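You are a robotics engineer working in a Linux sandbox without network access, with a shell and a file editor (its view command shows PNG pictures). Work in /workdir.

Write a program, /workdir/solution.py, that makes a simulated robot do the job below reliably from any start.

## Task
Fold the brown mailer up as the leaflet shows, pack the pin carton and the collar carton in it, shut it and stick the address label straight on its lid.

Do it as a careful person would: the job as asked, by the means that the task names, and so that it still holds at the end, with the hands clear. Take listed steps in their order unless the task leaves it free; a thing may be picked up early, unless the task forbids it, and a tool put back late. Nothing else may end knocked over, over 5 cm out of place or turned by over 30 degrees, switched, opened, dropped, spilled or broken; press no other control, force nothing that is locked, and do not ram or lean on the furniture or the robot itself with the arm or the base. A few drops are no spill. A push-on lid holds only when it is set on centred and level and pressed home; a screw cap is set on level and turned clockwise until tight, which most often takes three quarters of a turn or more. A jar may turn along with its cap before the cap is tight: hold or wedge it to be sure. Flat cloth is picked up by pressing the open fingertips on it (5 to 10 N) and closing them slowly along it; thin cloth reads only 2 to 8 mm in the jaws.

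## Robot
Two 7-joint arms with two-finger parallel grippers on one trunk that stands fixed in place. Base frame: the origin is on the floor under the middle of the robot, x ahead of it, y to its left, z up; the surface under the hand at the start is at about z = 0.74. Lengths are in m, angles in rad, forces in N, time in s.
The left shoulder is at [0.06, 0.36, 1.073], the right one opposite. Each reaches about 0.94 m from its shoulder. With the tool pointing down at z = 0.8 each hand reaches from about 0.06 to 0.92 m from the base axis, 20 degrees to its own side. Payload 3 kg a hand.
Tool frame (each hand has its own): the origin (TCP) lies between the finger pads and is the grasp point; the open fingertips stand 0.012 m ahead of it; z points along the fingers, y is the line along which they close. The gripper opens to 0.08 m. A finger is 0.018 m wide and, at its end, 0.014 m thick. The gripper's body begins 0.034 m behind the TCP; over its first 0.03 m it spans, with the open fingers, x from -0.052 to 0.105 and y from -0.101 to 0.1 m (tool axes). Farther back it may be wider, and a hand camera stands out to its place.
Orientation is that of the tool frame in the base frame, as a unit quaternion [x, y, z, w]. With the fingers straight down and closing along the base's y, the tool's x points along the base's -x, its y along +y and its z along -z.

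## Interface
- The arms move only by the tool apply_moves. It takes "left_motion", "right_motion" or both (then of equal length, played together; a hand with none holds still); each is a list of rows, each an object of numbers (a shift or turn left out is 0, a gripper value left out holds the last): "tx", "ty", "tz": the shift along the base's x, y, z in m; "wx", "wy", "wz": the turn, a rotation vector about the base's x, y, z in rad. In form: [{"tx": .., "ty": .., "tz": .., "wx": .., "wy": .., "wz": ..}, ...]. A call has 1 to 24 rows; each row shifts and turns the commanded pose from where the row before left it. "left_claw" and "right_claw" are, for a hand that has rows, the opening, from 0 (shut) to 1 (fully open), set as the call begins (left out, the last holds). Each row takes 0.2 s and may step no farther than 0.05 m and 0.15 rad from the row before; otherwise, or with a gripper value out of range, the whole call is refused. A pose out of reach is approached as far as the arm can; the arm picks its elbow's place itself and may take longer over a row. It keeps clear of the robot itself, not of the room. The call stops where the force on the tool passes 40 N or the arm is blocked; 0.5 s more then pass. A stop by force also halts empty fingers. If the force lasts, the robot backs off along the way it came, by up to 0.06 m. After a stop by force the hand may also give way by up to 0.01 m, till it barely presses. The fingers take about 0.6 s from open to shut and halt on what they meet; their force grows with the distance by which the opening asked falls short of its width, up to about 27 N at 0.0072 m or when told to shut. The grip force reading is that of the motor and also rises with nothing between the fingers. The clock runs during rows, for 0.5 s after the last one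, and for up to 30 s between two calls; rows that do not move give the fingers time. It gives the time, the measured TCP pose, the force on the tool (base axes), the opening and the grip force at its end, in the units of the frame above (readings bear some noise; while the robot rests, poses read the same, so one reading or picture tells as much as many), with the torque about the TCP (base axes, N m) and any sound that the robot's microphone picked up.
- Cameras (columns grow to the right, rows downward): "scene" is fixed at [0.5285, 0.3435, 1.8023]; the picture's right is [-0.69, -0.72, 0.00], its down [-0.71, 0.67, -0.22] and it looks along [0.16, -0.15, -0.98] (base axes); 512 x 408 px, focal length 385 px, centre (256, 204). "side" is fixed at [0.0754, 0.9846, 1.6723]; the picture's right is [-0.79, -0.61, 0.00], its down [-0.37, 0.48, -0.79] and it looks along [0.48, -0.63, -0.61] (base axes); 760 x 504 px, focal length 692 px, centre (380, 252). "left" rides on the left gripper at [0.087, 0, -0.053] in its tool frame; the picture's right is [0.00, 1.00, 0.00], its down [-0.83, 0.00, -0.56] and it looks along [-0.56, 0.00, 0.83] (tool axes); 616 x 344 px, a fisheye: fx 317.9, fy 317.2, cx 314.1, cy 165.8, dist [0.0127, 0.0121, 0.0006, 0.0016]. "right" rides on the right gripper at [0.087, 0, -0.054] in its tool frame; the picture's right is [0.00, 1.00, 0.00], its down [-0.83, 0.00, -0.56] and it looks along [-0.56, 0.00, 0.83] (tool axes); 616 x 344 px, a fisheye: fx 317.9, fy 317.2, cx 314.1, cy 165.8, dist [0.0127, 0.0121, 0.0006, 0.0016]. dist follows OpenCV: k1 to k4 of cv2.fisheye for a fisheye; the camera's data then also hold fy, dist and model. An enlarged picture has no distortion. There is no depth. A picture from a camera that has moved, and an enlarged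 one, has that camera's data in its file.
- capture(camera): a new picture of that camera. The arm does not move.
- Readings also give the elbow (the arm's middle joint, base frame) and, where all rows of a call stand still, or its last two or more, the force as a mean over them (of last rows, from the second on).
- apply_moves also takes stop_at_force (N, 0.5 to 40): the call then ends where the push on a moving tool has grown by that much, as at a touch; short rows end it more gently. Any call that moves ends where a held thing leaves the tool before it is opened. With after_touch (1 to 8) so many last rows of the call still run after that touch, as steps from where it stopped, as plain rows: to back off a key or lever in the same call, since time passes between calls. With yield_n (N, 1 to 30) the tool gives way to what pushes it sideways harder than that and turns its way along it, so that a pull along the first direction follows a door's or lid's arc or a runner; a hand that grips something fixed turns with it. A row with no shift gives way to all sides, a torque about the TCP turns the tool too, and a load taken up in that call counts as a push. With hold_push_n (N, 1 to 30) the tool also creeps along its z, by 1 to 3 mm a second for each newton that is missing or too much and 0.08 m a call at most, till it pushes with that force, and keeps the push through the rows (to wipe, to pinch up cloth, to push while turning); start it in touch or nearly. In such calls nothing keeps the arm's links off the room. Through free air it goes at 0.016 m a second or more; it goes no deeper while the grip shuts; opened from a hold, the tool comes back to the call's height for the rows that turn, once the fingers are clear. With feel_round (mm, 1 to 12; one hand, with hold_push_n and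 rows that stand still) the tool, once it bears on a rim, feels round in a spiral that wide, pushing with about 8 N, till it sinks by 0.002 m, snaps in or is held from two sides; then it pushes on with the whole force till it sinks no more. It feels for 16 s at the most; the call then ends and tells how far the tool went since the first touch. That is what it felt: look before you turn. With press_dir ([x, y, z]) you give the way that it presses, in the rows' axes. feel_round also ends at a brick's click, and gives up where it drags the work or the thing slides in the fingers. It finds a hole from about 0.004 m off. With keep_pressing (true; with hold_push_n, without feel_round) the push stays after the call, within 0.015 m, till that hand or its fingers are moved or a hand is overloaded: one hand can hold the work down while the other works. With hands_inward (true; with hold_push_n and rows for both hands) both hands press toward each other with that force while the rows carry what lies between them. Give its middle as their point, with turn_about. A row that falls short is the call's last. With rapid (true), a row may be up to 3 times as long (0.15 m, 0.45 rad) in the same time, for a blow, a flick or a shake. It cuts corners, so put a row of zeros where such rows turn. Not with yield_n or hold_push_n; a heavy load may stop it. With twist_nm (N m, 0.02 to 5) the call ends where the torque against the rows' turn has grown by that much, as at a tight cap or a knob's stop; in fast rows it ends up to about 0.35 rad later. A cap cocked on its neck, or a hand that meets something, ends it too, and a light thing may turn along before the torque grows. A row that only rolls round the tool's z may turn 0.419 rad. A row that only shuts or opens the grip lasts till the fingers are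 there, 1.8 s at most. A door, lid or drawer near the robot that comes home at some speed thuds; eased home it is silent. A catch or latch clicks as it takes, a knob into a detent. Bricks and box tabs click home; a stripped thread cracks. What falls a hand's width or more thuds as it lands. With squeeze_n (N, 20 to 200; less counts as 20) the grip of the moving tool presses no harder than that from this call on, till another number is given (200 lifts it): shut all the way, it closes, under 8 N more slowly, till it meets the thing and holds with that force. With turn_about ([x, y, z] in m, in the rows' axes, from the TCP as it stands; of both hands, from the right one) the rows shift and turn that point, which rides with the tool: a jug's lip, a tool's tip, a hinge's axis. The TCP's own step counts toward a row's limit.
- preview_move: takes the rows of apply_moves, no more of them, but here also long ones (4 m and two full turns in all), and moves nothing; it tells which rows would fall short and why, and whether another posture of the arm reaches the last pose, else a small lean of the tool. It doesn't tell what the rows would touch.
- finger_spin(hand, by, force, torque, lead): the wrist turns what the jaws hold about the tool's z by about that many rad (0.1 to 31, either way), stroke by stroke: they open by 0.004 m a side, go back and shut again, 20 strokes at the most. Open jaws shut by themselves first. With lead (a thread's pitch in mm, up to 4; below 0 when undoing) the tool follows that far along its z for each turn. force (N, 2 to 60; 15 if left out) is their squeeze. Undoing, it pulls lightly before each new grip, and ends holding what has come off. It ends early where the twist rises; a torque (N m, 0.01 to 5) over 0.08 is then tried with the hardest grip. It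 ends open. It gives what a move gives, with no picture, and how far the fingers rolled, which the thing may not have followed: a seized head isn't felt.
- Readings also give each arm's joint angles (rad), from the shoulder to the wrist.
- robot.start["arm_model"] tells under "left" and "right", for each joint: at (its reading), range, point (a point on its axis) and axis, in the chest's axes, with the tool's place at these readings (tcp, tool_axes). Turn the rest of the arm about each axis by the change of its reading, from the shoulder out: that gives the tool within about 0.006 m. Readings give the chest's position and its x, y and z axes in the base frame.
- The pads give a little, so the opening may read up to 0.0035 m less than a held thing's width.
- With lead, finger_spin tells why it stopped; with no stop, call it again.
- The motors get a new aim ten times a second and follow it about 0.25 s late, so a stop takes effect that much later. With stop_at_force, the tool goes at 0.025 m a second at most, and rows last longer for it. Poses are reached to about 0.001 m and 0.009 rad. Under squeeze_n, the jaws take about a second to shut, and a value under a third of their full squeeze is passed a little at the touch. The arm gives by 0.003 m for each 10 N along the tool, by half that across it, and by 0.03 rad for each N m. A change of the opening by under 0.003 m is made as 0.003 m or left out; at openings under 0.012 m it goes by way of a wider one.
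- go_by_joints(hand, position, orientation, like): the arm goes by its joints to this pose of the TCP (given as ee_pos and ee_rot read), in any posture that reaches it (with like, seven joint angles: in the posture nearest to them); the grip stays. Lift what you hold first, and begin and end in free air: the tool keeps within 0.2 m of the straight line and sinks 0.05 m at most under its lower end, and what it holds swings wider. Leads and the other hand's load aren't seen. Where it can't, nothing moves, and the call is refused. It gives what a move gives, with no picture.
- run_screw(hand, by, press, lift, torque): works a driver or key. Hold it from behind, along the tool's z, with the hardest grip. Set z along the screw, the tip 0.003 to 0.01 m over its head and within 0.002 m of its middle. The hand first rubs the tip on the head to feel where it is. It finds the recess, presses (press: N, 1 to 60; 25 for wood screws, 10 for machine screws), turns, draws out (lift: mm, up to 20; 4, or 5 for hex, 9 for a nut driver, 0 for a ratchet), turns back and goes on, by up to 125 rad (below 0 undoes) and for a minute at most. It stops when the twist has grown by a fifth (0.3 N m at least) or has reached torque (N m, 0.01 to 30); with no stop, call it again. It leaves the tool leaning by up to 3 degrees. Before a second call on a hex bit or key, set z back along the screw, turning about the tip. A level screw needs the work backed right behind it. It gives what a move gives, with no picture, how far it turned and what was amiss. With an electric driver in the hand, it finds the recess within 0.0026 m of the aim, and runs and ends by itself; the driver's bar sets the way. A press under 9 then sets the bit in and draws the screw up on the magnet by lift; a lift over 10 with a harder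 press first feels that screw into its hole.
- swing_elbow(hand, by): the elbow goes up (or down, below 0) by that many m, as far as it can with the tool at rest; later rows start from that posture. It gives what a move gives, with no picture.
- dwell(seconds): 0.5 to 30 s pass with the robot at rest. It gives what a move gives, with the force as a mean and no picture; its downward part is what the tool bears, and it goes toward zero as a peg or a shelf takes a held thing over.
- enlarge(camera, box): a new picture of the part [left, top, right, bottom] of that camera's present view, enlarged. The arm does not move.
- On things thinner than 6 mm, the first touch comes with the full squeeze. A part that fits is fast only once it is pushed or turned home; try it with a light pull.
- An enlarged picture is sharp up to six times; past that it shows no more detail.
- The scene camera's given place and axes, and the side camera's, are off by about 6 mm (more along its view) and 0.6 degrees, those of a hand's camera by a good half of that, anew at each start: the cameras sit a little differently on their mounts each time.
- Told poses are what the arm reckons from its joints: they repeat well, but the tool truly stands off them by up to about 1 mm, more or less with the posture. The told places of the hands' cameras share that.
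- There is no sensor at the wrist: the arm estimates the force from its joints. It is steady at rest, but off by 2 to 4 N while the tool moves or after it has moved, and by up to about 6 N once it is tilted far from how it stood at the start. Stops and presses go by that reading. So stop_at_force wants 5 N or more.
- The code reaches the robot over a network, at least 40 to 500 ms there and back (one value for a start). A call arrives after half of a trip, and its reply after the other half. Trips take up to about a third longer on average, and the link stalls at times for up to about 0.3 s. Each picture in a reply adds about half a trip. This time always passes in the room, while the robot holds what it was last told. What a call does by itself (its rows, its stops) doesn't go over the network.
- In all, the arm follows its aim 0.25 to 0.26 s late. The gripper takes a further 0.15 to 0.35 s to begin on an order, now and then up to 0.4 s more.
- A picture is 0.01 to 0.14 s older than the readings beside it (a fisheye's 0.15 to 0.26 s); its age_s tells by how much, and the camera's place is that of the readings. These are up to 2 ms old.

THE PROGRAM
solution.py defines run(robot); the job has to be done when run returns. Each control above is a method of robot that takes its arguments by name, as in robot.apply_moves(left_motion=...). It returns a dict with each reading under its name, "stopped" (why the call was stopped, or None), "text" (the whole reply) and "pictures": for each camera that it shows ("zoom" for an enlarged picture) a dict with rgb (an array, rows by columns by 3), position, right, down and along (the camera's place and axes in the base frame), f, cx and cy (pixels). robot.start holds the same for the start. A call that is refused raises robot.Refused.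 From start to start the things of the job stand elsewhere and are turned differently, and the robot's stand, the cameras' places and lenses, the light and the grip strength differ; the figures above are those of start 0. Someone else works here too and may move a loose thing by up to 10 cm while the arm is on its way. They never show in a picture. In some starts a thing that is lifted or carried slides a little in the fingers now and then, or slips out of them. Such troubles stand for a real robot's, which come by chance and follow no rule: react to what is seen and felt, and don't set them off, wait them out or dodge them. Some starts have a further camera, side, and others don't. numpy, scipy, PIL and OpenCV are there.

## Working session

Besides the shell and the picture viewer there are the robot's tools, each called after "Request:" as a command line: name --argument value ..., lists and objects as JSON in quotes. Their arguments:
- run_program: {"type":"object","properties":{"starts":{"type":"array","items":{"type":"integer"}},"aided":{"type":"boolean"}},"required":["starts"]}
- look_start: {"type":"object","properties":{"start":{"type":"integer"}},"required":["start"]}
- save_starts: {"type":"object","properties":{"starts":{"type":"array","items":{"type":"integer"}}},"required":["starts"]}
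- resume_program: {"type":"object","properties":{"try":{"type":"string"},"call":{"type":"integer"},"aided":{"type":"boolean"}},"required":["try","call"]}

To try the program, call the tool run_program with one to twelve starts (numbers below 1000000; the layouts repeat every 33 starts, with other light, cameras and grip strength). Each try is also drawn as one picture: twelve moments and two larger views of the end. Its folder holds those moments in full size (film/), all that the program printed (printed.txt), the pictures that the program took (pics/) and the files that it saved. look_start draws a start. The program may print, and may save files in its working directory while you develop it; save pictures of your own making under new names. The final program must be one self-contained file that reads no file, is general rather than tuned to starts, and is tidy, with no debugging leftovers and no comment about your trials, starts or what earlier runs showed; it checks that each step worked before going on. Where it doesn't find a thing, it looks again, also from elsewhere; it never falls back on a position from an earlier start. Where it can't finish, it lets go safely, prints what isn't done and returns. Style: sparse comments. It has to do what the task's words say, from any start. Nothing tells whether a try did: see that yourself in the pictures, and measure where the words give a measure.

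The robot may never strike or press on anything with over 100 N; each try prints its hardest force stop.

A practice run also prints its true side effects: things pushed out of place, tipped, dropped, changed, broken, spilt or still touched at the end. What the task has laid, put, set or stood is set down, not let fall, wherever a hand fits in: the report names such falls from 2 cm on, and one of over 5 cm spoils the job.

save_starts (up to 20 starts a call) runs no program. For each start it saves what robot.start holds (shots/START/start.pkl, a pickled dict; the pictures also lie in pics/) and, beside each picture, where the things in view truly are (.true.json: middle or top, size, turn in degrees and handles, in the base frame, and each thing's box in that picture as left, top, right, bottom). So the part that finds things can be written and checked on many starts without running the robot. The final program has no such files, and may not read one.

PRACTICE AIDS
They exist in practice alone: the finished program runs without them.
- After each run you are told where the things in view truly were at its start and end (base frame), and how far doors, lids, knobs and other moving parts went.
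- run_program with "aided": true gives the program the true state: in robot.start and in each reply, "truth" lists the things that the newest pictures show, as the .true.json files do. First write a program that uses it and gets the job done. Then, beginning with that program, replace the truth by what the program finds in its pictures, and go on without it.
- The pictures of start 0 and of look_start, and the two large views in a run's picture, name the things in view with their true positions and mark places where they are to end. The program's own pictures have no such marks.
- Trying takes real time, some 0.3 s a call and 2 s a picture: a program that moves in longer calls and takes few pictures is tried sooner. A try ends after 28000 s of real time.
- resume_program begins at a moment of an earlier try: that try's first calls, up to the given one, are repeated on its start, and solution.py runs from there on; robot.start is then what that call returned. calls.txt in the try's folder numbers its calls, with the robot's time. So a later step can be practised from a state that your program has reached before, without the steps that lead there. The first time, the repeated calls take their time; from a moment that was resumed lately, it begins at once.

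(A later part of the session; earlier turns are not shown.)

Request:
run_program --starts '[278,281,282,286,266,270,271,272,273,276,277,280]' --aided false

```text
start 278: the program ran to its end; ended at 1651 s after 698 calls; force stops 0; side effects: none; picture: runs/087_start278/film.png
truly, at the start (base frame, m): brown mailer middle [0.603, 0.239, 0.741], turned -73.0 degrees; pin carton middle [0.76, 0.582, 0.75], turned 121.0 degrees; brown mailer inside top [0.607, 0.24, 0.743], turned -73.0 degrees; collar carton middle [0.644, 0.454, 0.749], turned -80.0 degrees; address label middle [0.634, -0.19, 0.815], turned -95.0 degrees; brown mailer left inner wall middle [0.549, 0.42, 0.741], turned to -0.0 degrees (shut 90.0, open 0.0); brown mailer left front ear middle [0.494, 0.318, 0.741], turned to -0.0 degrees (shut 90.0, open 0.0); brown mailer left wall top middle [0.559, 0.387, 0.741], turned to -0.0 degrees (shut 90.0, open 0.0); brown mailer left outer wall middle [0.569, 0.354, 0.741], turned to -0.0 degrees (shut 90.0, open 0.0); brown mailer right front ear middle [0.556, 0.112, 0.741], turned to -0.0 degrees (shut 90.0, open 0.0); brown mailer right wall top middle [0.648, 0.091, 0.741], turned to -0.0 degrees (shut 90.0, open 0.0); brown mailer right inner wall middle [0.658, 0.058, 0.741], turned to -0.0 degrees (shut 90.0, open 0.0); brown mailer right outer wall middle [0.638, 0.124, 0.741], turned to -0.0 degrees (shut 90.0, open 0.0); brown mailer left back ear middle [0.65, 0.365, 0.741], turned to 0.0 degrees (shut 90.0, open 0.0); brown mailer front wall middle [0.524, 0.215, 0.741], turned to 0.0 degrees (shut 90.0, open 0.0); brown mailer right back ear middle [0.712, 0.159, 0.741], turned to 0.0 degrees (shut 90.0,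 open 0.0)
truly, at the end (base frame, m): brown mailer middle [0.578, 0.206, 0.741], turned -91.0 degrees; pin carton middle [0.581, 0.232, 0.753], turned 178.0 degrees; brown mailer inside top [0.582, 0.206, 0.743], turned -91.0 degrees; collar carton middle [0.579, 0.178, 0.752], turned -1.0 degrees; address label middle [0.579, 0.189, 0.804], turned -91.0 degrees; brown mailer left wall top middle [0.58, 0.291, 0.804], turned to 91.8 degrees (shut 90.0, open 0.0)
truly, parts that move: brown mailer left inner wall turns from 90 (shut) to 0 (open) degrees: -0 at the start, -0 to 110.9 on the way, 87.5 at the end; brown mailer left front ear turns from 90 (shut) to 0 (open) degrees: -0 at the start, -27.9 to 152.2 on the way, 89.4 at the end; brown mailer left wall top turns from 90 (shut) to 0 (open) degrees: -0 at the start, -0.5 to 98.8 on the way, 91.8 at the end; brown mailer left outer wall turns from 90 (shut) to 0 (open) degrees: -0 at the start, -1.3 to 90.4 on the way, 89.6 at the end; brown mailer right front ear turns from 90 (shut) to 0 (open) degrees: -0 at the start, -27.9 to 148.5 on the way, 89.4 at the end; brown mailer right wall top turns from 90 (shut) to 0 (open) degrees: -0 at the start, -0.2 to 98.6 on the way, 90.9 at the end; brown mailer right inner wall turns from 90 (shut) to 0 (open) degrees: -0 at the start, -0 to 108.9 on the way, 88.5 at the end; brown mailer right outer wall turns from 90 (shut) to 0 (open) degrees: -0 at the start, -0.1 to 90.4 on the way, 89.6 at the end

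start 281: the program ran to its end; ended at 1300 s after 618 calls; force stops 1, the hardest at 40 N; side effects: none; picture: runs/087_start281/film.png
truly, at the start (base frame, m): brown mailer middle [0.762, 0.016, 0.741], turned 79.0 degrees; pin carton middle [0.679, 0.359, 0.75], turned 104.0 degrees; brown mailer inside top [0.758, 0.017, 0.743], turned 79.0 degrees; collar carton middle [0.625, 0.223, 0.749], turned 49.0 degrees; address label middle [0.761, -0.335, 0.815], turned -83.0 degrees; brown mailer left inner wall middle [0.726, -0.169, 0.741], turned to -0.0 degrees (shut 90.0, open 0.0); brown mailer left lid wing middle [0.581, -0.05, 0.741], turned to 0.0 degrees (shut 90.0, open 0.0); brown mailer left back ear middle [0.661, -0.074, 0.741], turned to 0.0 degrees (shut 90.0, open 0.0); brown mailer left wall top middle [0.732, -0.136, 0.741], turned to -0.0 degrees (shut 90.0, open 0.0); brown mailer right lid wing middle [0.619, 0.146, 0.741], turned to 0.0 degrees (shut 90.0, open 0.0); brown mailer tuck flap middle [0.524, 0.063, 0.741], turned to -0.0 degrees (shut 90.0, open 0.0); brown mailer left outer wall middle [0.739, -0.101, 0.741], turned to -0.0 degrees (shut 90.0, open 0.0); label feeder middle [0.806, -0.33, 0.777], turned -83.0 degrees; brown mailer lid middle [0.6, 0.048, 0.741], turned to -0.0 degrees (shut 90.0, open 0.0); brown mailer right back ear middle [0.702, 0.138, 0.741], turned to 0.0 degrees (shut 90.0, open 0.0); brown mailer back wall middle [0.68, 0.032, 0.741], turned to -0.0 degrees (shut 90.0, open 0.0)
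truly, at the end (base frame, m): brown mailer middle [0.574, 0.003, 0.741], turned -88.0 degrees; pin carton middle [0.579, 0.03, 0.753], turned -179.0 degrees; brown mailer inside top [0.578, 0.003, 0.743], turned -88.0 degrees; collar carton middle [0.581, -0.024, 0.752], turned -178.0 degrees; address label middle [0.575, -0.015, 0.804], turned -89.0 degrees
truly, parts that move: brown mailer left inner wall turns from 90 (shut) to 0 (open) degrees: -0 at the start, -0 to 112.3 on the way, 89.9 at the end; brown mailer left lid wing turns from 90 (shut) to 0 (open) degrees: 0 at the start, 0 to 160 on the way, 93.1 at the end; brown mailer left back ear turns from 90 (shut) to 0 (open) degrees: 0 at the start, -23.3 to 149.1 on the way, 89.5 at the end; brown mailer left wall top turns from 90 (shut) to 0 (open) degrees: -0 at the start, -0.1 to 98.4 on the way, 89.4 at the end; brown mailer right lid wing turns from 90 (shut) to 0 (open) degrees: 0 at the start, 0 to 159.7 on the way, 92.9 at the end; brown mailer tuck flap turns from 90 (shut) to 0 (open) degrees: -0 at the start, -0 to 114.2 on the way, 88.1 at the end; brown mailer left outer wall turns from 90 (shut) to 0 (open) degrees: -0 at the start, -1.2 to 90.4 on the way, 89.6 at the end; brown mailer lid turns from 90 (shut) to 0 (open) degrees: -0 at the start, -3.2 to 91.5 on the way, 91.5 at the end

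start 282: the program ran to its end; ended at 1489 s after 690 calls; force stops 0; side effects: none; picture: runs/087_start282/film.png
truly, at the start (base frame, m): brown mailer middle [0.581, -0.004, 0.741], turned -91.0 degrees; pin carton middle [0.771, 0.396, 0.75], turned -111.0 degrees; brown mailer inside top [0.585, -0.004, 0.743], turned -91.0 degrees; collar carton middle [0.664, 0.344, 0.749], turned -103.0 degrees; address label middle [0.662, -0.328, 0.815], turned -76.0 degrees; brown mailer right wall top middle [0.579, -0.159, 0.741], turned to -0.0 degrees (shut 90.0, open 0.0); brown mailer right inner wall middle [0.578, -0.193, 0.741], turned to -0.0 degrees (shut 90.0, open 0.0); brown mailer right outer wall middle [0.579, -0.124, 0.741], turned to -0.0 degrees (shut 90.0, open 0.0); brown mailer right front ear middle [0.498, -0.11, 0.741], turned to -0.0 degrees (shut 90.0, open 0.0); brown mailer right back ear middle [0.661, -0.113, 0.741], turned to 0.0 degrees (shut 90.0, open 0.0); label feeder middle [0.705, -0.317, 0.777], turned -76.0 degrees; brown mailer front wall middle [0.499, -0.003, 0.741], turned to -0.0 degrees (shut 90.0, open 0.0); brown mailer right lid wing middle [0.744, -0.107, 0.741], turned to 0.0 degrees (shut 90.0, open 0.0); brown mailer back wall middle [0.664, -0.005, 0.741], turned to -0.0 degrees (shut 90.0, open 0.0); brown mailer lid middle [0.746, -0.007, 0.741], turned to -0.0 degrees (shut 90.0, open 0.0); brown mailer left front ear middle [0.501, 0.105, 0.741], turned to -0.0 degrees (shut 90.0, open 0.0)
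truly, at the end (base frame, m): brown mailer middle [0.559, 0.063, 0.741], turned -92.0 degrees; pin carton middle [0.565, 0.089, 0.753], turned -2.0 degrees; brown mailer inside top [0.563, 0.063, 0.743], turned -92.0 degrees; collar carton middle [0.563, 0.034, 0.752], turned -2.0 degrees; address label middle [0.559, 0.046, 0.804], turned -91.0 degrees
truly, parts that move: brown mailer right wall top turns from 90 (shut) to 0 (open) degrees: -0 at the start, -0.6 to 97.7 on the way, 90 at the end; brown mailer right inner wall turns from 90 (shut) to 0 (open) degrees: -0 at the start, -0 to 114.3 on the way, 89.3 at the end; brown mailer right outer wall turns from 90 (shut) to 0 (open) degrees: -0 at the start, -0.1 to 90.4 on the way, 89.6 at the end; brown mailer right front ear turns from 90 (shut) to 0 (open) degrees: -0 at the start, -27.9 to 150.2 on the way, 89.4 at the end; brown mailer right back ear turns from 90 (shut) to 0 (open) degrees: 0 at the start, -24.4 to 150.1 on the way, 89.5 at the end; brown mailer front wall turns from 90 (shut) to 0 (open) degrees: -0 at the start, -0 to 147.1 on the way, 89.2 at the end; brown mailer right lid wing turns from 90 (shut) to 0 (open) degrees: 0 at the start, 0 to 158.5 on the way, 92.5 at the end; brown mailer back wall turns from 90 (shut) to 0 (open) degrees: -0 at the start, -0.1 to 146.9 on the way, 91.2 at the end

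start 286: the program ran to its end; ended at 1649 s after 689 calls; force stops 0; side effects: none; picture: runs/087_start286/film.png
truly, at the start (base frame, m): brown mailer middle [0.638, 0.187, 0.741], turned -35.0 degrees; pin carton middle [0.531, 0.405, 0.75], turned -151.0 degrees; brown mailer inside top [0.64, 0.19, 0.743], turned -35.0 degrees; collar carton middle [0.796, 0.471, 0.749], turned -180.0 degrees; address label middle [0.608, -0.155, 0.815], turned -75.0 degrees; brown mailer left inner wall middle [0.484, 0.296, 0.741], turned to -0.0 degrees (shut 90.0, open 0.0); brown mailer left back ear middle [0.597, 0.316, 0.741], turned to 0.0 degrees (shut 90.0, open 0.0); brown mailer left lid wing middle [0.651, 0.379, 0.741], turned to 0.0 degrees (shut 90.0, open 0.0); brown mailer left wall top middle [0.512, 0.276, 0.741], turned to -0.0 degrees (shut 90.0, open 0.0); brown mailer left outer wall middle [0.54, 0.256, 0.741], turned to -0.0 degrees (shut 90.0, open 0.0); label feeder middle [0.652, -0.144, 0.777], turned -75.0 degrees; brown mailer front wall middle [0.59, 0.119, 0.741], turned to 0.0 degrees (shut 90.0, open 0.0); brown mailer right front ear middle [0.679, 0.058, 0.741], turned to -0.0 degrees (shut 90.0, open 0.0); brown mailer left front ear middle [0.503, 0.182, 0.741], turned to -0.0 degrees (shut 90.0, open 0.0); brown mailer back wall middle [0.686, 0.255, 0.741], turned to -0.0 degrees (shut 90.0, open 0.0); brown mailer lid middle [0.733, 0.321, 0.741], turned to -0.0 degrees (shut 90.0, open 0.0)
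truly, at the end (base frame, m): brown mailer middle [0.533, 0.238, 0.741], turned -89.0 degrees; pin carton middle [0.538, 0.266, 0.753], turned 180.0 degrees; brown mailer inside top [0.537, 0.238, 0.743], turned -89.0 degrees; collar carton middle [0.537, 0.21, 0.752], turned -179.0 degrees; address label middle [0.535, 0.221, 0.804], turned -89.0 degrees; brown mailer left wall top middle [0.532, 0.324, 0.805], turned to 89.1 degrees (shut 90.0, open 0.0); brown mailer left front ear middle [0.502, 0.323, 0.772], turned to 89.4 degrees (shut 90.0, open 0.0); brown mailer left outer wall middle [0.532, 0.327, 0.773], turned to 89.6 degrees (shut 90.0, open 0.0); brown mailer left inner wall middle [0.532, 0.32, 0.774], turned to 90.2 degrees (shut 90.0, open 0.0); brown mailer left lid wing middle [0.533, 0.314, 0.779], turned to 94.1 degrees (shut 90.0, open 0.0); brown mailer left back ear middle [0.56, 0.324, 0.771], turned to 89.5 degrees (shut 90.0, open 0.0)
truly, parts that move: brown mailer left inner wall turns from 90 (shut) to 0 (open) degrees: -0 at the start, -0 to 112.7 on the way, 90.2 at the end; brown mailer left back ear turns from 90 (shut) to 0 (open) degrees: 0 at the start, -27.2 to 150.5 on the way, 89.5 at the end; brown mailer left lid wing turns from 90 (shut) to 0 (open) degrees: 0 at the start, 0 to 160.3 on the way, 94.1 at the end; brown mailer left wall top turns from 90 (shut) to 0 (open) degrees: -0 at the start, -0.5 to 98.3 on the way, 89.1 at the end; brown mailer left outer wall turns from 90 (shut) to 0 (open) degrees: -0 at the start, -1.2 to 90.4 on the way, 89.6 at the end; brown mailer front wall turns from 90 (shut) to 0 (open) degrees: 0 at the start, 0 to 148.8 on the way, 89.2 at the end; brown mailer right front ear turns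 from 90 (shut) to 0 (open) degrees: -0 at the start, -34.7 to 150.1 on the way, 89.4 at the end; brown mailer left front ear turns from 90 (shut) to 0 (open) degrees: -0 at the start, -34.7 to 150.6 on the way, 89.4 at the end
While trying to pack the collar carton: it slipped out of the left hand.

start 266: the program ran to its end; ended at 1564 s after 679 calls; force stops 0; side effects: none; picture: runs/087_start266/film.png
truly, at the start (base frame, m): brown mailer middle [0.637, 0.239, 0.741], turned -171.0 degrees; pin carton middle [0.539, 0.488, 0.75], turned 40.0 degrees; brown mailer inside top [0.637, 0.235, 0.743], turned -171.0 degrees; collar carton middle [0.634, 0.409, 0.749], turned 93.0 degrees; address label middle [0.787, -0.2, 0.815], turned -61.0 degrees; brown mailer right front ear middle [0.518, 0.303, 0.741], turned to -0.0 degrees (shut 90.0, open 0.0); brown mailer right inner wall middle [0.45, 0.21, 0.741], turned to -0.0 degrees (shut 90.0, open 0.0); brown mailer right wall top middle [0.484, 0.215, 0.741], turned to -0.0 degrees (shut 90.0, open 0.0); brown mailer right lid wing middle [0.564, 0.061, 0.741], turned to 0.0 degrees (shut 90.0, open 0.0); brown mailer right outer wall middle [0.518, 0.221, 0.741], turned to -0.0 degrees (shut 90.0, open 0.0); brown mailer front wall middle [0.624, 0.321, 0.741], turned to 0.0 degrees (shut 90.0, open 0.0); brown mailer right back ear middle [0.543, 0.142, 0.741], turned to 0.0 degrees (shut 90.0, open 0.0); brown mailer tuck flap middle [0.675, 0.0, 0.741], turned to -0.0 degrees (shut 90.0, open 0.0); brown mailer lid middle [0.663, 0.077, 0.741], turned to -0.0 degrees (shut 90.0, open 0.0)
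truly, at the end (base frame, m): brown mailer middle [0.557, 0.026, 0.741], turned -89.0 degrees; pin carton middle [0.559, 0.052, 0.753], turned 0.0 degrees; brown mailer inside top [0.561, 0.026, 0.743], turned -89.0 degrees; collar carton middle [0.559, -0.003, 0.752], turned -179.0 degrees; address label middle [0.556, 0.01, 0.804], turned -90.0 degrees
truly, parts that move: brown mailer right front ear turns from 90 (shut) to 0 (open) degrees: -0 at the start, -27.9 to 150.6 on the way, 89.4 at the end; brown mailer right inner wall turns from 90 (shut) to 0 (open) degrees: -0 at the start, -0 to 112.4 on the way, 87.2 at the end; brown mailer right wall top turns from 90 (shut) to 0 (open) degrees: -0 at the start, -0.2 to 97.3 on the way, 92.1 at the end; brown mailer right lid wing turns from 90 (shut) to 0 (open) degrees: 0 at the start, 0 to 159.7 on the way, 93.3 at the end; brown mailer right outer wall turns from 90 (shut) to 0 (open) degrees: -0 at the start, -0.1 to 90.4 on the way, 89.6 at the end; brown mailer front wall turns from 90 (shut) to 0 (open) degrees: 0 at the start, 0 to 147.1 on the way, 89.3 at the end; brown mailer right back ear turns from 90 (shut) to 0 (open) degrees: 0 at the start, -23.8 to 149.5 on the way, 89.5 at the end; brown mailer tuck flap turns from 90 (shut) to 0 (open) degrees: -0 at the start, -0 to 112.1 on the way, 88.1 at the end
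While trying to set the collar carton aside: the fingers met the collar carton's top.

start 270: the program ran to its end; ended at 1394 s after 670 calls; force stops 1, the hardest at 40 N; side effects: none; picture: runs/087_start270/film.png
truly, at the start (base frame, m): brown mailer middle [0.513, 0.049, 0.741], turned -108.0 degrees; pin carton middle [0.611, 0.304, 0.75], turned -82.0 degrees; brown mailer inside top [0.516, 0.048, 0.743], turned -108.0 degrees; collar carton middle [0.604, 0.448, 0.749], turned 35.0 degrees; address label middle [0.675, -0.221, 0.815], turned -88.0 degrees; label feeder middle [0.72, -0.219, 0.777], turned -88.0 degrees; brown mailer right lid wing middle [0.637, -0.098, 0.741], turned to 0.0 degrees (shut 90.0, open 0.0); brown mailer right back ear middle [0.556, -0.079, 0.741], turned to 0.0 degrees (shut 90.0, open 0.0); brown mailer left inner wall middle [0.572, 0.228, 0.741], turned to -0.0 degrees (shut 90.0, open 0.0); brown mailer left wall top middle [0.562, 0.196, 0.741], turned to -0.0 degrees (shut 90.0, open 0.0); brown mailer right inner wall middle [0.453, -0.13, 0.741], turned to -0.0 degrees (shut 90.0, open 0.0); brown mailer right wall top middle [0.464, -0.098, 0.741], turned to -0.0 degrees (shut 90.0, open 0.0); brown mailer right outer wall middle [0.475, -0.065, 0.741], turned to -0.0 degrees (shut 90.0, open 0.0); brown mailer lid middle [0.669, -0.003, 0.741], turned to -0.0 degrees (shut 90.0, open 0.0); brown mailer left outer wall middle [0.551, 0.163, 0.741], turned to -0.0 degrees (shut 90.0, open 0.0); brown mailer back wall middle [0.592, 0.023, 0.741], turned to -0.0 degrees (shut 90.0, open 0.0)
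truly, at the end (base frame, m): brown mailer middle [0.56, 0.152, 0.741], turned -87.0 degrees; pin carton middle [0.563, 0.178, 0.753], turned 2.0 degrees; brown mailer inside top [0.564, 0.152, 0.743], turned -87.0 degrees; collar carton middle [0.566, 0.124, 0.752], turned 3.0 degrees; address label middle [0.561, 0.135, 0.804], turned -87.0 degrees
truly, parts that move: brown mailer right lid wing turns from 90 (shut) to 0 (open) degrees: 0 at the start, 0 to 160.2 on the way, 93.2 at the end; brown mailer right back ear turns from 90 (shut) to 0 (open) degrees: 0 at the start, -24.9 to 147.8 on the way, 89.5 at the end; brown mailer left inner wall turns from 90 (shut) to 0 (open) degrees: -0 at the start, -0 to 113 on the way, 86.8 at the end; brown mailer left wall top turns from 90 (shut) to 0 (open) degrees: -0 at the start, -0.3 to 98.2 on the way, 92.5 at the end; brown mailer right inner wall turns from 90 (shut) to 0 (open) degrees: -0 at the start, -0 to 109.7 on the way, 91.6 at the end; brown mailer right wall top turns from 90 (shut) to 0 (open) degrees: -0 at the start, -0.8 to 93.7 on the way, 87.7 at the end; brown mailer right outer wall turns from 90 (shut) to 0 (open) degrees: -0 at the start, -0.1 to 90.4 on the way, 89.6 at the end; brown mailer lid turns from 90 (shut) to 0 (open) degrees: -0 at the start, -3.1 to 91.5 on the way, 91.5 at the end

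start 271: the program ran to its end; ended at 1577 s after 669 calls; force stops 0; side effects: none; picture: runs/087_start271/film.png
truly, at the start (base frame, m): brown mailer middle [0.582, 0.001, 0.741], turned -99.0 degrees; pin carton middle [0.525, 0.266, 0.75], turned 53.0 degrees; brown mailer inside top [0.586, 0.0, 0.743], turned -99.0 degrees; collar carton middle [0.665, 0.375, 0.749], turned 124.0 degrees; address label middle [0.671, -0.374, 0.815], turned -100.0 degrees; brown mailer left inner wall middle [0.611, 0.188, 0.741], turned to -0.0 degrees (shut 90.0, open 0.0); brown mailer left wall top middle [0.606, 0.154, 0.741], turned to -0.0 degrees (shut 90.0, open 0.0); brown mailer left front ear middle [0.518, 0.12, 0.741], turned to -0.0 degrees (shut 90.0, open 0.0); brown mailer left outer wall middle [0.601, 0.12, 0.741], turned to -0.0 degrees (shut 90.0, open 0.0); brown mailer right inner wall middle [0.553, -0.186, 0.741], turned to -0.0 degrees (shut 90.0, open 0.0); brown mailer right wall top middle [0.558, -0.152, 0.741], turned to -0.0 degrees (shut 90.0, open 0.0); brown mailer right outer wall middle [0.564, -0.118, 0.741], turned to -0.0 degrees (shut 90.0, open 0.0); brown mailer right front ear middle [0.485, -0.093, 0.741], turned to -0.0 degrees (shut 90.0, open 0.0); brown mailer right back ear middle [0.646, -0.118, 0.741], turned to 0.0 degrees (shut 90.0, open 0.0); brown mailer left back ear middle [0.679, 0.095, 0.741], turned to 0.0 degrees (shut 90.0, open 0.0); brown mailer front wall middle [0.501, 0.014, 0.741], turned to 0.0 degrees (shut 90.0, open 0.0)
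truly, at the end (base frame, m): brown mailer middle [0.561, 0.006, 0.741], turned -89.0 degrees; pin carton middle [0.565, 0.033, 0.753], turned -179.0 degrees; brown mailer inside top [0.565, 0.006, 0.743], turned -89.0 degrees; collar carton middle [0.566, -0.022, 0.752], turned -178.0 degrees; address label middle [0.563, -0.011, 0.804], turned -88.0 degrees
truly, parts that move: brown mailer left inner wall turns from 90 (shut) to 0 (open) degrees: -0 at the start, -0 to 111.3 on the way, 88.5 at the end; brown mailer left wall top turns from 90 (shut) to 0 (open) degrees: -0 at the start, -0.5 to 97.9 on the way, 90.8 at the end; brown mailer left front ear turns from 90 (shut) to 0 (open) degrees: -0 at the start, -28.2 to 151 on the way, 89.4 at the end; brown mailer left outer wall turns from 90 (shut) to 0 (open) degrees: -0 at the start, -1.6 to 90.4 on the way, 89.6 at the end; brown mailer right inner wall turns from 90 (shut) to 0 (open) degrees: -0 at the start, -0 to 109.8 on the way, 88 at the end; brown mailer right wall top turns from 90 (shut) to 0 (open) degrees: -0 at the start, -0.6 to 97.7 on the way, 91.3 at the end; brown mailer right outer wall turns from 90 (shut) to 0 (open) degrees: -0 at the start, -0.1 to 90.4 on the way, 89.6 at the end; brown mailer right front ear turns from 90 (shut) to 0 (open) degrees: -0 at the start, -28.2 to 152 on the way, 89.4 at the end
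While trying to pack the pin carton: it slipped out of the left hand.

start 272: the program ran to its end; ended at 1298 s after 624 calls; force stops 0; side effects: none; picture: runs/087_start272/film.png
truly, at the start (base frame, m): brown mailer middle [0.588, 0.051, 0.741], turned -1.0 degrees; pin carton middle [0.532, 0.484, 0.75], turned -138.0 degrees; brown mailer inside top [0.588, 0.055, 0.743], turned -1.0 degrees; collar carton middle [0.434, 0.456, 0.749], turned 104.0 degrees; address label middle [0.576, -0.245, 0.815], turned -90.0 degrees; brown mailer left front ear middle [0.479, -0.029, 0.741], turned to -0.0 degrees (shut 90.0, open 0.0); brown mailer left inner wall middle [0.399, 0.054, 0.741], turned to -0.0 degrees (shut 90.0, open 0.0); brown mailer left wall top middle [0.433, 0.053, 0.741], turned to -0.0 degrees (shut 90.0, open 0.0); brown mailer left outer wall middle [0.468, 0.053, 0.741], turned to -0.0 degrees (shut 90.0, open 0.0); brown mailer left lid wing middle [0.491, 0.217, 0.741], turned to 0.0 degrees (shut 90.0, open 0.0); brown mailer tuck flap middle [0.592, 0.293, 0.741], turned to -0.0 degrees (shut 90.0, open 0.0); brown mailer front wall middle [0.587, -0.032, 0.741], turned to 0.0 degrees (shut 90.0, open 0.0); brown mailer left back ear middle [0.482, 0.134, 0.741], turned to 0.0 degrees (shut 90.0, open 0.0); brown mailer lid middle [0.591, 0.215, 0.741], turned to -0.0 degrees (shut 90.0, open 0.0); brown mailer back wall middle [0.589, 0.134, 0.741], turned to -0.0 degrees (shut 90.0, open 0.0); label feeder middle [0.621, -0.245, 0.777], turned -90.0 degrees
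truly, at the end (base frame, m): brown mailer middle [0.554, 0.16, 0.741], turned -89.0 degrees; brown mailer inside top [0.558, 0.16, 0.743], turned -89.0 degrees; collar carton middle [0.56, 0.134, 0.752], turned -179.0 degrees; address label middle [0.554, 0.143, 0.804], turned -88.0 degrees
truly, parts that move: brown mailer left front ear turns from 90 (shut) to 0 (open) degrees: -0 at the start, -50.4 to 150.8 on the way, 89.4 at the end; brown mailer left inner wall turns from 90 (shut) to 0 (open) degrees: -0 at the start, -0 to 109.2 on the way, 86.8 at the end; brown mailer left wall top turns from 90 (shut) to 0 (open) degrees: -0 at the start, -1 to 98.1 on the way, 92.5 at the end; brown mailer left outer wall turns from 90 (shut) to 0 (open) degrees: -0 at the start, -2.2 to 90.4 on the way, 89.6 at the end; brown mailer left lid wing turns from 90 (shut) to 0 (open) degrees: 0 at the start, -0.1 to 158.4 on the way, 92.2 at the end; brown mailer tuck flap turns from 90 (shut) to 0 (open) degrees: -0 at the start, -0 to 112.2 on the way, 88.1 at the end; brown mailer front wall turns from 90 (shut) to 0 (open) degrees: 0 at the start, 0 to 152.8 on the way, 89.2 at the end; brown mailer left back ear turns from 90 (shut) to 0 (open) degrees: 0 at the start, -22.5 to 150.1 on the way, 89.5 at the end

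start 273: the program ran to its end; ended at 1721 s after 676 calls; force stops 0; side effects: none; picture: runs/087_start273/film.png
truly, at the start (base frame, m): brown mailer middle [0.63, 0.128, 0.741], turned 94.0 degrees; pin carton middle [0.581, 0.402, 0.75], turned -166.0 degrees; brown mailer inside top [0.626, 0.128, 0.743], turned 94.0 degrees; collar carton middle [0.743, 0.406, 0.749], turned 87.0 degrees; address label middle [0.568, -0.244, 0.815], turned -79.0 degrees; brown mailer left lid wing middle [0.474, 0.016, 0.741], turned to 0.0 degrees (shut 90.0, open 0.0); brown mailer left back ear middle [0.557, 0.015, 0.741], turned to 0.0 degrees (shut 90.0, open 0.0); brown mailer left inner wall middle [0.644, -0.06, 0.741], turned to -0.0 degrees (shut 90.0, open 0.0); brown mailer left wall top middle [0.642, -0.026, 0.741], turned to -0.0 degrees (shut 90.0, open 0.0); brown mailer left outer wall middle [0.639, 0.009, 0.741], turned to -0.0 degrees (shut 90.0, open 0.0); label feeder middle [0.612, -0.236, 0.777], turned -79.0 degrees; brown mailer lid middle [0.466, 0.116, 0.741], turned to -0.0 degrees (shut 90.0, open 0.0); brown mailer back wall middle [0.547, 0.122, 0.741], turned to -0.0 degrees (shut 90.0, open 0.0); brown mailer tuck flap middle [0.389, 0.11, 0.741], turned to -0.0 degrees (shut 90.0, open 0.0); brown mailer right lid wing middle [0.459, 0.216, 0.741], turned to 0.0 degrees (shut 90.0, open 0.0); brown mailer left front ear middle [0.719, 0.027, 0.741], turned to -0.0 degrees (shut 90.0, open 0.0)
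truly, at the end (base frame, m): brown mailer middle [0.527, 0.164, 0.741], turned -88.0 degrees; pin carton middle [0.532, 0.19, 0.753], turned -178.0 degrees; brown mailer inside top [0.531, 0.164, 0.743], turned -88.0 degrees; collar carton middle [0.532, 0.136, 0.752], turned -178.0 degrees; address label middle [0.53, 0.148, 0.804], turned -88.0 degrees
truly, parts that move: brown mailer left lid wing turns from 90 (shut) to 0 (open) degrees: 0 at the start, 0 to 159.1 on the way, 93.6 at the end; brown mailer left back ear turns from 90 (shut) to 0 (open) degrees: 0 at the start, -25.4 to 150.3 on the way, 89.5 at the end; brown mailer left inner wall turns from 90 (shut) to 0 (open) degrees: -0 at the start, -0 to 111.9 on the way, 90.1 at the end; brown mailer left wall top turns from 90 (shut) to 0 (open) degrees: -0 at the start, -0.1 to 98.2 on the way, 89.2 at the end; brown mailer left outer wall turns from 90 (shut) to 0 (open) degrees: -0 at the start, -1.5 to 90.4 on the way, 89.6 at the end; brown mailer lid turns from 90 (shut) to 0 (open) degrees: -0 at the start, -3.6 to 91.5 on the way, 91.5 at the end; brown mailer back wall turns from 90 (shut) to 0 (open) degrees: -0 at the start, -0.1 to 147.2 on the way, 91.2 at the end; brown mailer tuck flap turns from 90 (shut) to 0 (open) degrees: -0 at the start, -0 to 113.8 on the way, 88.1 at the end

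start 276: the program ran to its end; ended at 1373 s after 645 calls; force stops 0; side effects: none; picture: runs/087_start276/film.png
truly, at the start (base frame, m): brown mailer middle [0.508, 0.077, 0.741], turned -73.0 degrees; pin carton middle [0.564, 0.371, 0.75], turned -6.0 degrees; brown mailer inside top [0.512, 0.078, 0.743], turned -73.0 degrees; collar carton middle [0.746, 0.293, 0.749], turned -119.0 degrees; address label middle [0.609, -0.272, 0.815], turned -98.0 degrees; label feeder middle [0.653, -0.278, 0.777], turned -98.0 degrees; brown mailer right inner wall middle [0.564, -0.104, 0.741], turned to -0.0 degrees (shut 90.0, open 0.0); brown mailer left inner wall middle [0.453, 0.257, 0.741], turned to -0.0 degrees (shut 90.0, open 0.0); brown mailer right wall top middle [0.554, -0.071, 0.741], turned to -0.0 degrees (shut 90.0, open 0.0); brown mailer left wall top middle [0.463, 0.225, 0.741], turned to -0.0 degrees (shut 90.0, open 0.0); brown mailer left back ear middle [0.554, 0.203, 0.741], turned to 0.0 degrees (shut 90.0, open 0.0); brown mailer left lid wing middle [0.636, 0.221, 0.741], turned to 0.0 degrees (shut 90.0, open 0.0); brown mailer right outer wall middle [0.544, -0.038, 0.741], turned to -0.0 degrees (shut 90.0, open 0.0); brown mailer left outer wall middle [0.473, 0.191, 0.741], turned to -0.0 degrees (shut 90.0, open 0.0); brown mailer right back ear middle [0.618, -0.002, 0.741], turned to 0.0 degrees (shut 90.0, open 0.0); brown mailer right front ear middle [0.462, -0.05, 0.741], turned to -0.0 degrees (shut 90.0, open 0.0)
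truly, at the end (base frame, m): brown mailer middle [0.564, 0.14, 0.741], turned -89.0 degrees; pin carton middle [0.57, 0.168, 0.753], turned 0.0 degrees; brown mailer inside top [0.568, 0.14, 0.743], turned -89.0 degrees; collar carton middle [0.569, 0.114, 0.752], turned 1.0 degrees; address label middle [0.566, 0.123, 0.804], turned -88.0 degrees
truly, parts that move: brown mailer right inner wall turns from 90 (shut) to 0 (open) degrees: -0 at the start, -0 to 111.1 on the way, 89.3 at the end; brown mailer left inner wall turns from 90 (shut) to 0 (open) degrees: -0 at the start, -0 to 112.7 on the way, 87.9 at the end; brown mailer right wall top turns from 90 (shut) to 0 (open) degrees: -0 at the start, -0.6 to 92.5 on the way, 90.1 at the end; brown mailer left wall top turns from 90 (shut) to 0 (open) degrees: -0 at the start, -0.7 to 98.2 on the way, 91.5 at the end; brown mailer left back ear turns from 90 (shut) to 0 (open) degrees: 0 at the start, -21.9 to 149.5 on the way, 89.5 at the end; brown mailer left lid wing turns from 90 (shut) to 0 (open) degrees: 0 at the start, -0.2 to 157.9 on the way, 91.4 at the end; brown mailer right outer wall turns from 90 (shut) to 0 (open) degrees: -0 at the start, -0.1 to 90.4 on the way, 89.6 at the end; brown mailer left outer wall turns from 90 (shut) to 0 (open) degrees: -0 at the start, -1.6 to 90.4 on the way, 89.6 at the end

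start 277: the program ran to its end; ended at 1359 s after 662 calls; force stops 0; side effects: none; picture: runs/087_start277/film.png
truly, at the start (base frame, m): brown mailer middle [0.531, -0.104, 0.741], turned -22.0 degrees; pin carton middle [0.482, 0.311, 0.75], turned -90.0 degrees; brown mailer inside top [0.532, -0.101, 0.743], turned -22.0 degrees; collar carton middle [0.575, 0.305, 0.749], turned 40.0 degrees; address label middle [0.48, -0.363, 0.815], turned -50.0 degrees; label feeder middle [0.515, -0.334, 0.777], turned -50.0 degrees; brown mailer right front ear middle [0.601, -0.22, 0.741], turned to -0.0 degrees (shut 90.0, open 0.0); brown mailer right wall top middle [0.675, -0.162, 0.741], turned to -0.0 degrees (shut 90.0, open 0.0); brown mailer right outer wall middle [0.642, -0.149, 0.741], turned to -0.0 degrees (shut 90.0, open 0.0); brown mailer right inner wall middle [0.706, -0.174, 0.741], turned to -0.0 degrees (shut 90.0, open 0.0); brown mailer front wall middle [0.5, -0.181, 0.741], turned to 0.0 degrees (shut 90.0, open 0.0); brown mailer right back ear middle [0.661, -0.068, 0.741], turned to 0.0 degrees (shut 90.0, open 0.0); brown mailer left lid wing middle [0.499, 0.085, 0.741], turned to 0.0 degrees (shut 90.0, open 0.0); brown mailer tuck flap middle [0.621, 0.121, 0.741], turned to -0.0 degrees (shut 90.0, open 0.0); brown mailer back wall middle [0.562, -0.027, 0.741], turned to -0.0 degrees (shut 90.0, open 0.0); brown mailer left front ear middle [0.401, -0.14, 0.741], turned to -0.0 degrees (shut 90.0, open 0.0)
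truly, at the end (base frame, m): brown mailer middle [0.528, 0.11, 0.741], turned -92.0 degrees; pin carton middle [0.535, 0.135, 0.753], turned -3.0 degrees; brown mailer inside top [0.532, 0.11, 0.743], turned -92.0 degrees; collar carton middle [0.531, 0.082, 0.752], turned 177.0 degrees; address label middle [0.528, 0.092, 0.804], turned -93.0 degrees; label feeder middle [0.515, -0.334, 0.777], turned -50.0 degrees
truly, parts that move: brown mailer right front ear turns from 90 (shut) to 0 (open) degrees: -0 at the start, -39.5 to 150.6 on the way, 89.4 at the end; brown mailer right wall top turns from 90 (shut) to 0 (open) degrees: -0 at the start, -0.4 to 95.1 on the way, 91.1 at the end; brown mailer right outer wall turns from 90 (shut) to 0 (open) degrees: -0 at the start, -0.1 to 90.4 on the way, 89.6 at the end; brown mailer right inner wall turns from 90 (shut) to 0 (open) degrees: -0 at the start, -0 to 110.3 on the way, 88.2 at the end; brown mailer front wall turns from 90 (shut) to 0 (open) degrees: 0 at the start, 0 to 150 on the way, 89.2 at the end; brown mailer right back ear turns from 90 (shut) to 0 (open) degrees: 0 at the start, -23.7 to 149.7 on the way, 89.5 at the end; brown mailer left lid wing turns from 90 (shut) to 0 (open) degrees: 0 at the start, -0.1 to 158.7 on the way, 92.4 at the end; brown mailer tuck flap turns from 90 (shut) to 0 (open) degrees: -0 at the start, -0.1 to 114.5 on the way, 88.1 at the end

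start 280: the program ran to its end; ended at 1376 s after 657 calls; force stops 0; side effects: none; picture: runs/087_start280/film.png
truly, at the start (base frame, m): brown mailer middle [0.489, 0.067, 0.741], turned -105.0 degrees; pin carton middle [0.475, 0.474, 0.75], turned -140.0 degrees; brown mailer inside top [0.493, 0.066, 0.743], turned -105.0 degrees; collar carton middle [0.687, 0.289, 0.749], turned -47.0 degrees; address label middle [0.484, -0.216, 0.815], turned -73.0 degrees; brown mailer left front ear middle [0.439, 0.192, 0.741], turned to -0.0 degrees (shut 90.0, open 0.0); brown mailer left inner wall middle [0.539, 0.249, 0.741], turned to -0.0 degrees (shut 90.0, open 0.0); brown mailer left wall top middle [0.53, 0.217, 0.741], turned to -0.0 degrees (shut 90.0, open 0.0); brown mailer left outer wall middle [0.52, 0.183, 0.741], turned to -0.0 degrees (shut 90.0, open 0.0); brown mailer left back ear middle [0.596, 0.149, 0.741], turned to 0.0 degrees (shut 90.0, open 0.0); brown mailer front wall middle [0.409, 0.089, 0.741], turned to 0.0 degrees (shut 90.0, open 0.0); label feeder middle [0.527, -0.203, 0.777], turned -73.0 degrees; brown mailer right lid wing middle [0.621, -0.073, 0.741], turned to 0.0 degrees (shut 90.0, open 0.0); brown mailer back wall middle [0.569, 0.045, 0.741], turned to -0.0 degrees (shut 90.0, open 0.0); brown mailer tuck flap middle [0.722, 0.003, 0.741], turned to -0.0 degrees (shut 90.0, open 0.0); brown mailer right back ear middle [0.539, -0.058, 0.741], turned to 0.0 degrees (shut 90.0, open 0.0)
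truly, at the end (base frame, m): brown mailer middle [0.53, 0.234, 0.741], turned -90.0 degrees; pin carton middle [0.535, 0.26, 0.753], turned 179.0 degrees; brown mailer inside top [0.534, 0.234, 0.743], turned -90.0 degrees; collar carton middle [0.535, 0.205, 0.752], turned 0.0 degrees; address label middle [0.532, 0.217, 0.804], turned -90.0 degrees; brown mailer left wall top middle [0.53, 0.319, 0.804], turned to 91.8 degrees (shut 90.0, open 0.0); brown mailer left front ear middle [0.501, 0.319, 0.772], turned to 89.4 degrees (shut 90.0, open 0.0); brown mailer left outer wall middle [0.53, 0.323, 0.773], turned to 89.6 degrees (shut 90.0, open 0.0); brown mailer left inner wall middle [0.53, 0.316, 0.774], turned to 87.6 degrees (shut 90.0, open 0.0); brown mailer left lid wing middle [0.532, 0.311, 0.779], turned to 91.3 degrees (shut 90.0, open 0.0); brown mailer left back ear middle [0.558, 0.319, 0.771], turned to 89.5 degrees (shut 90.0, open 0.0)
truly, parts that move: brown mailer left front ear turns from 90 (shut) to 0 (open) degrees: -0 at the start, -29.8 to 151.7 on the way, 89.4 at the end; brown mailer left inner wall turns from 90 (shut) to 0 (open) degrees: -0 at the start, -0 to 110.2 on the way, 87.6 at the end; brown mailer left wall top turns from 90 (shut) to 0 (open) degrees: -0 at the start, -0.6 to 98.8 on the way, 91.8 at the end; brown mailer left outer wall turns from 90 (shut) to 0 (open) degrees: -0 at the start, -1.1 to 90.4 on the way, 89.6 at the end; brown mailer left back ear turns from 90 (shut) to 0 (open) degrees: 0 at the start, -25.8 to 148.9 on the way, 89.5 at the end; brown mailer front wall turns from 90 (shut) to 0 (open) degrees: 0 at the start, 0 to 147.6 on the way, 89.2 at the end; brown mailer right lid wing turns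 from 90 (shut) to 0 (open) degrees: 0 at the start, -0.8 to 160.4 on the way, 93.3 at the end; brown mailer back wall turns from 90 (shut) to 0 (open) degrees: -0 at the start, -0 to 147.4 on the way, 91.2 at the end
```

```bash
cd /workdir && python3 dev/ends.py 087 && cmp solution.py dev/final_v4.py && echo same && grep -l Stopped runs/087_*/printed.txt; grep -n "open(\|dbg\|note(\|import " solution.py | grep -v "def open\|\.open("
```

```text
same
5:import itertools
6:import math
8:import cv2
9:import numpy as np
10:from scipy.optimize import least_squares
11:from scipy.spatial.transform import Rotation as Rot
```

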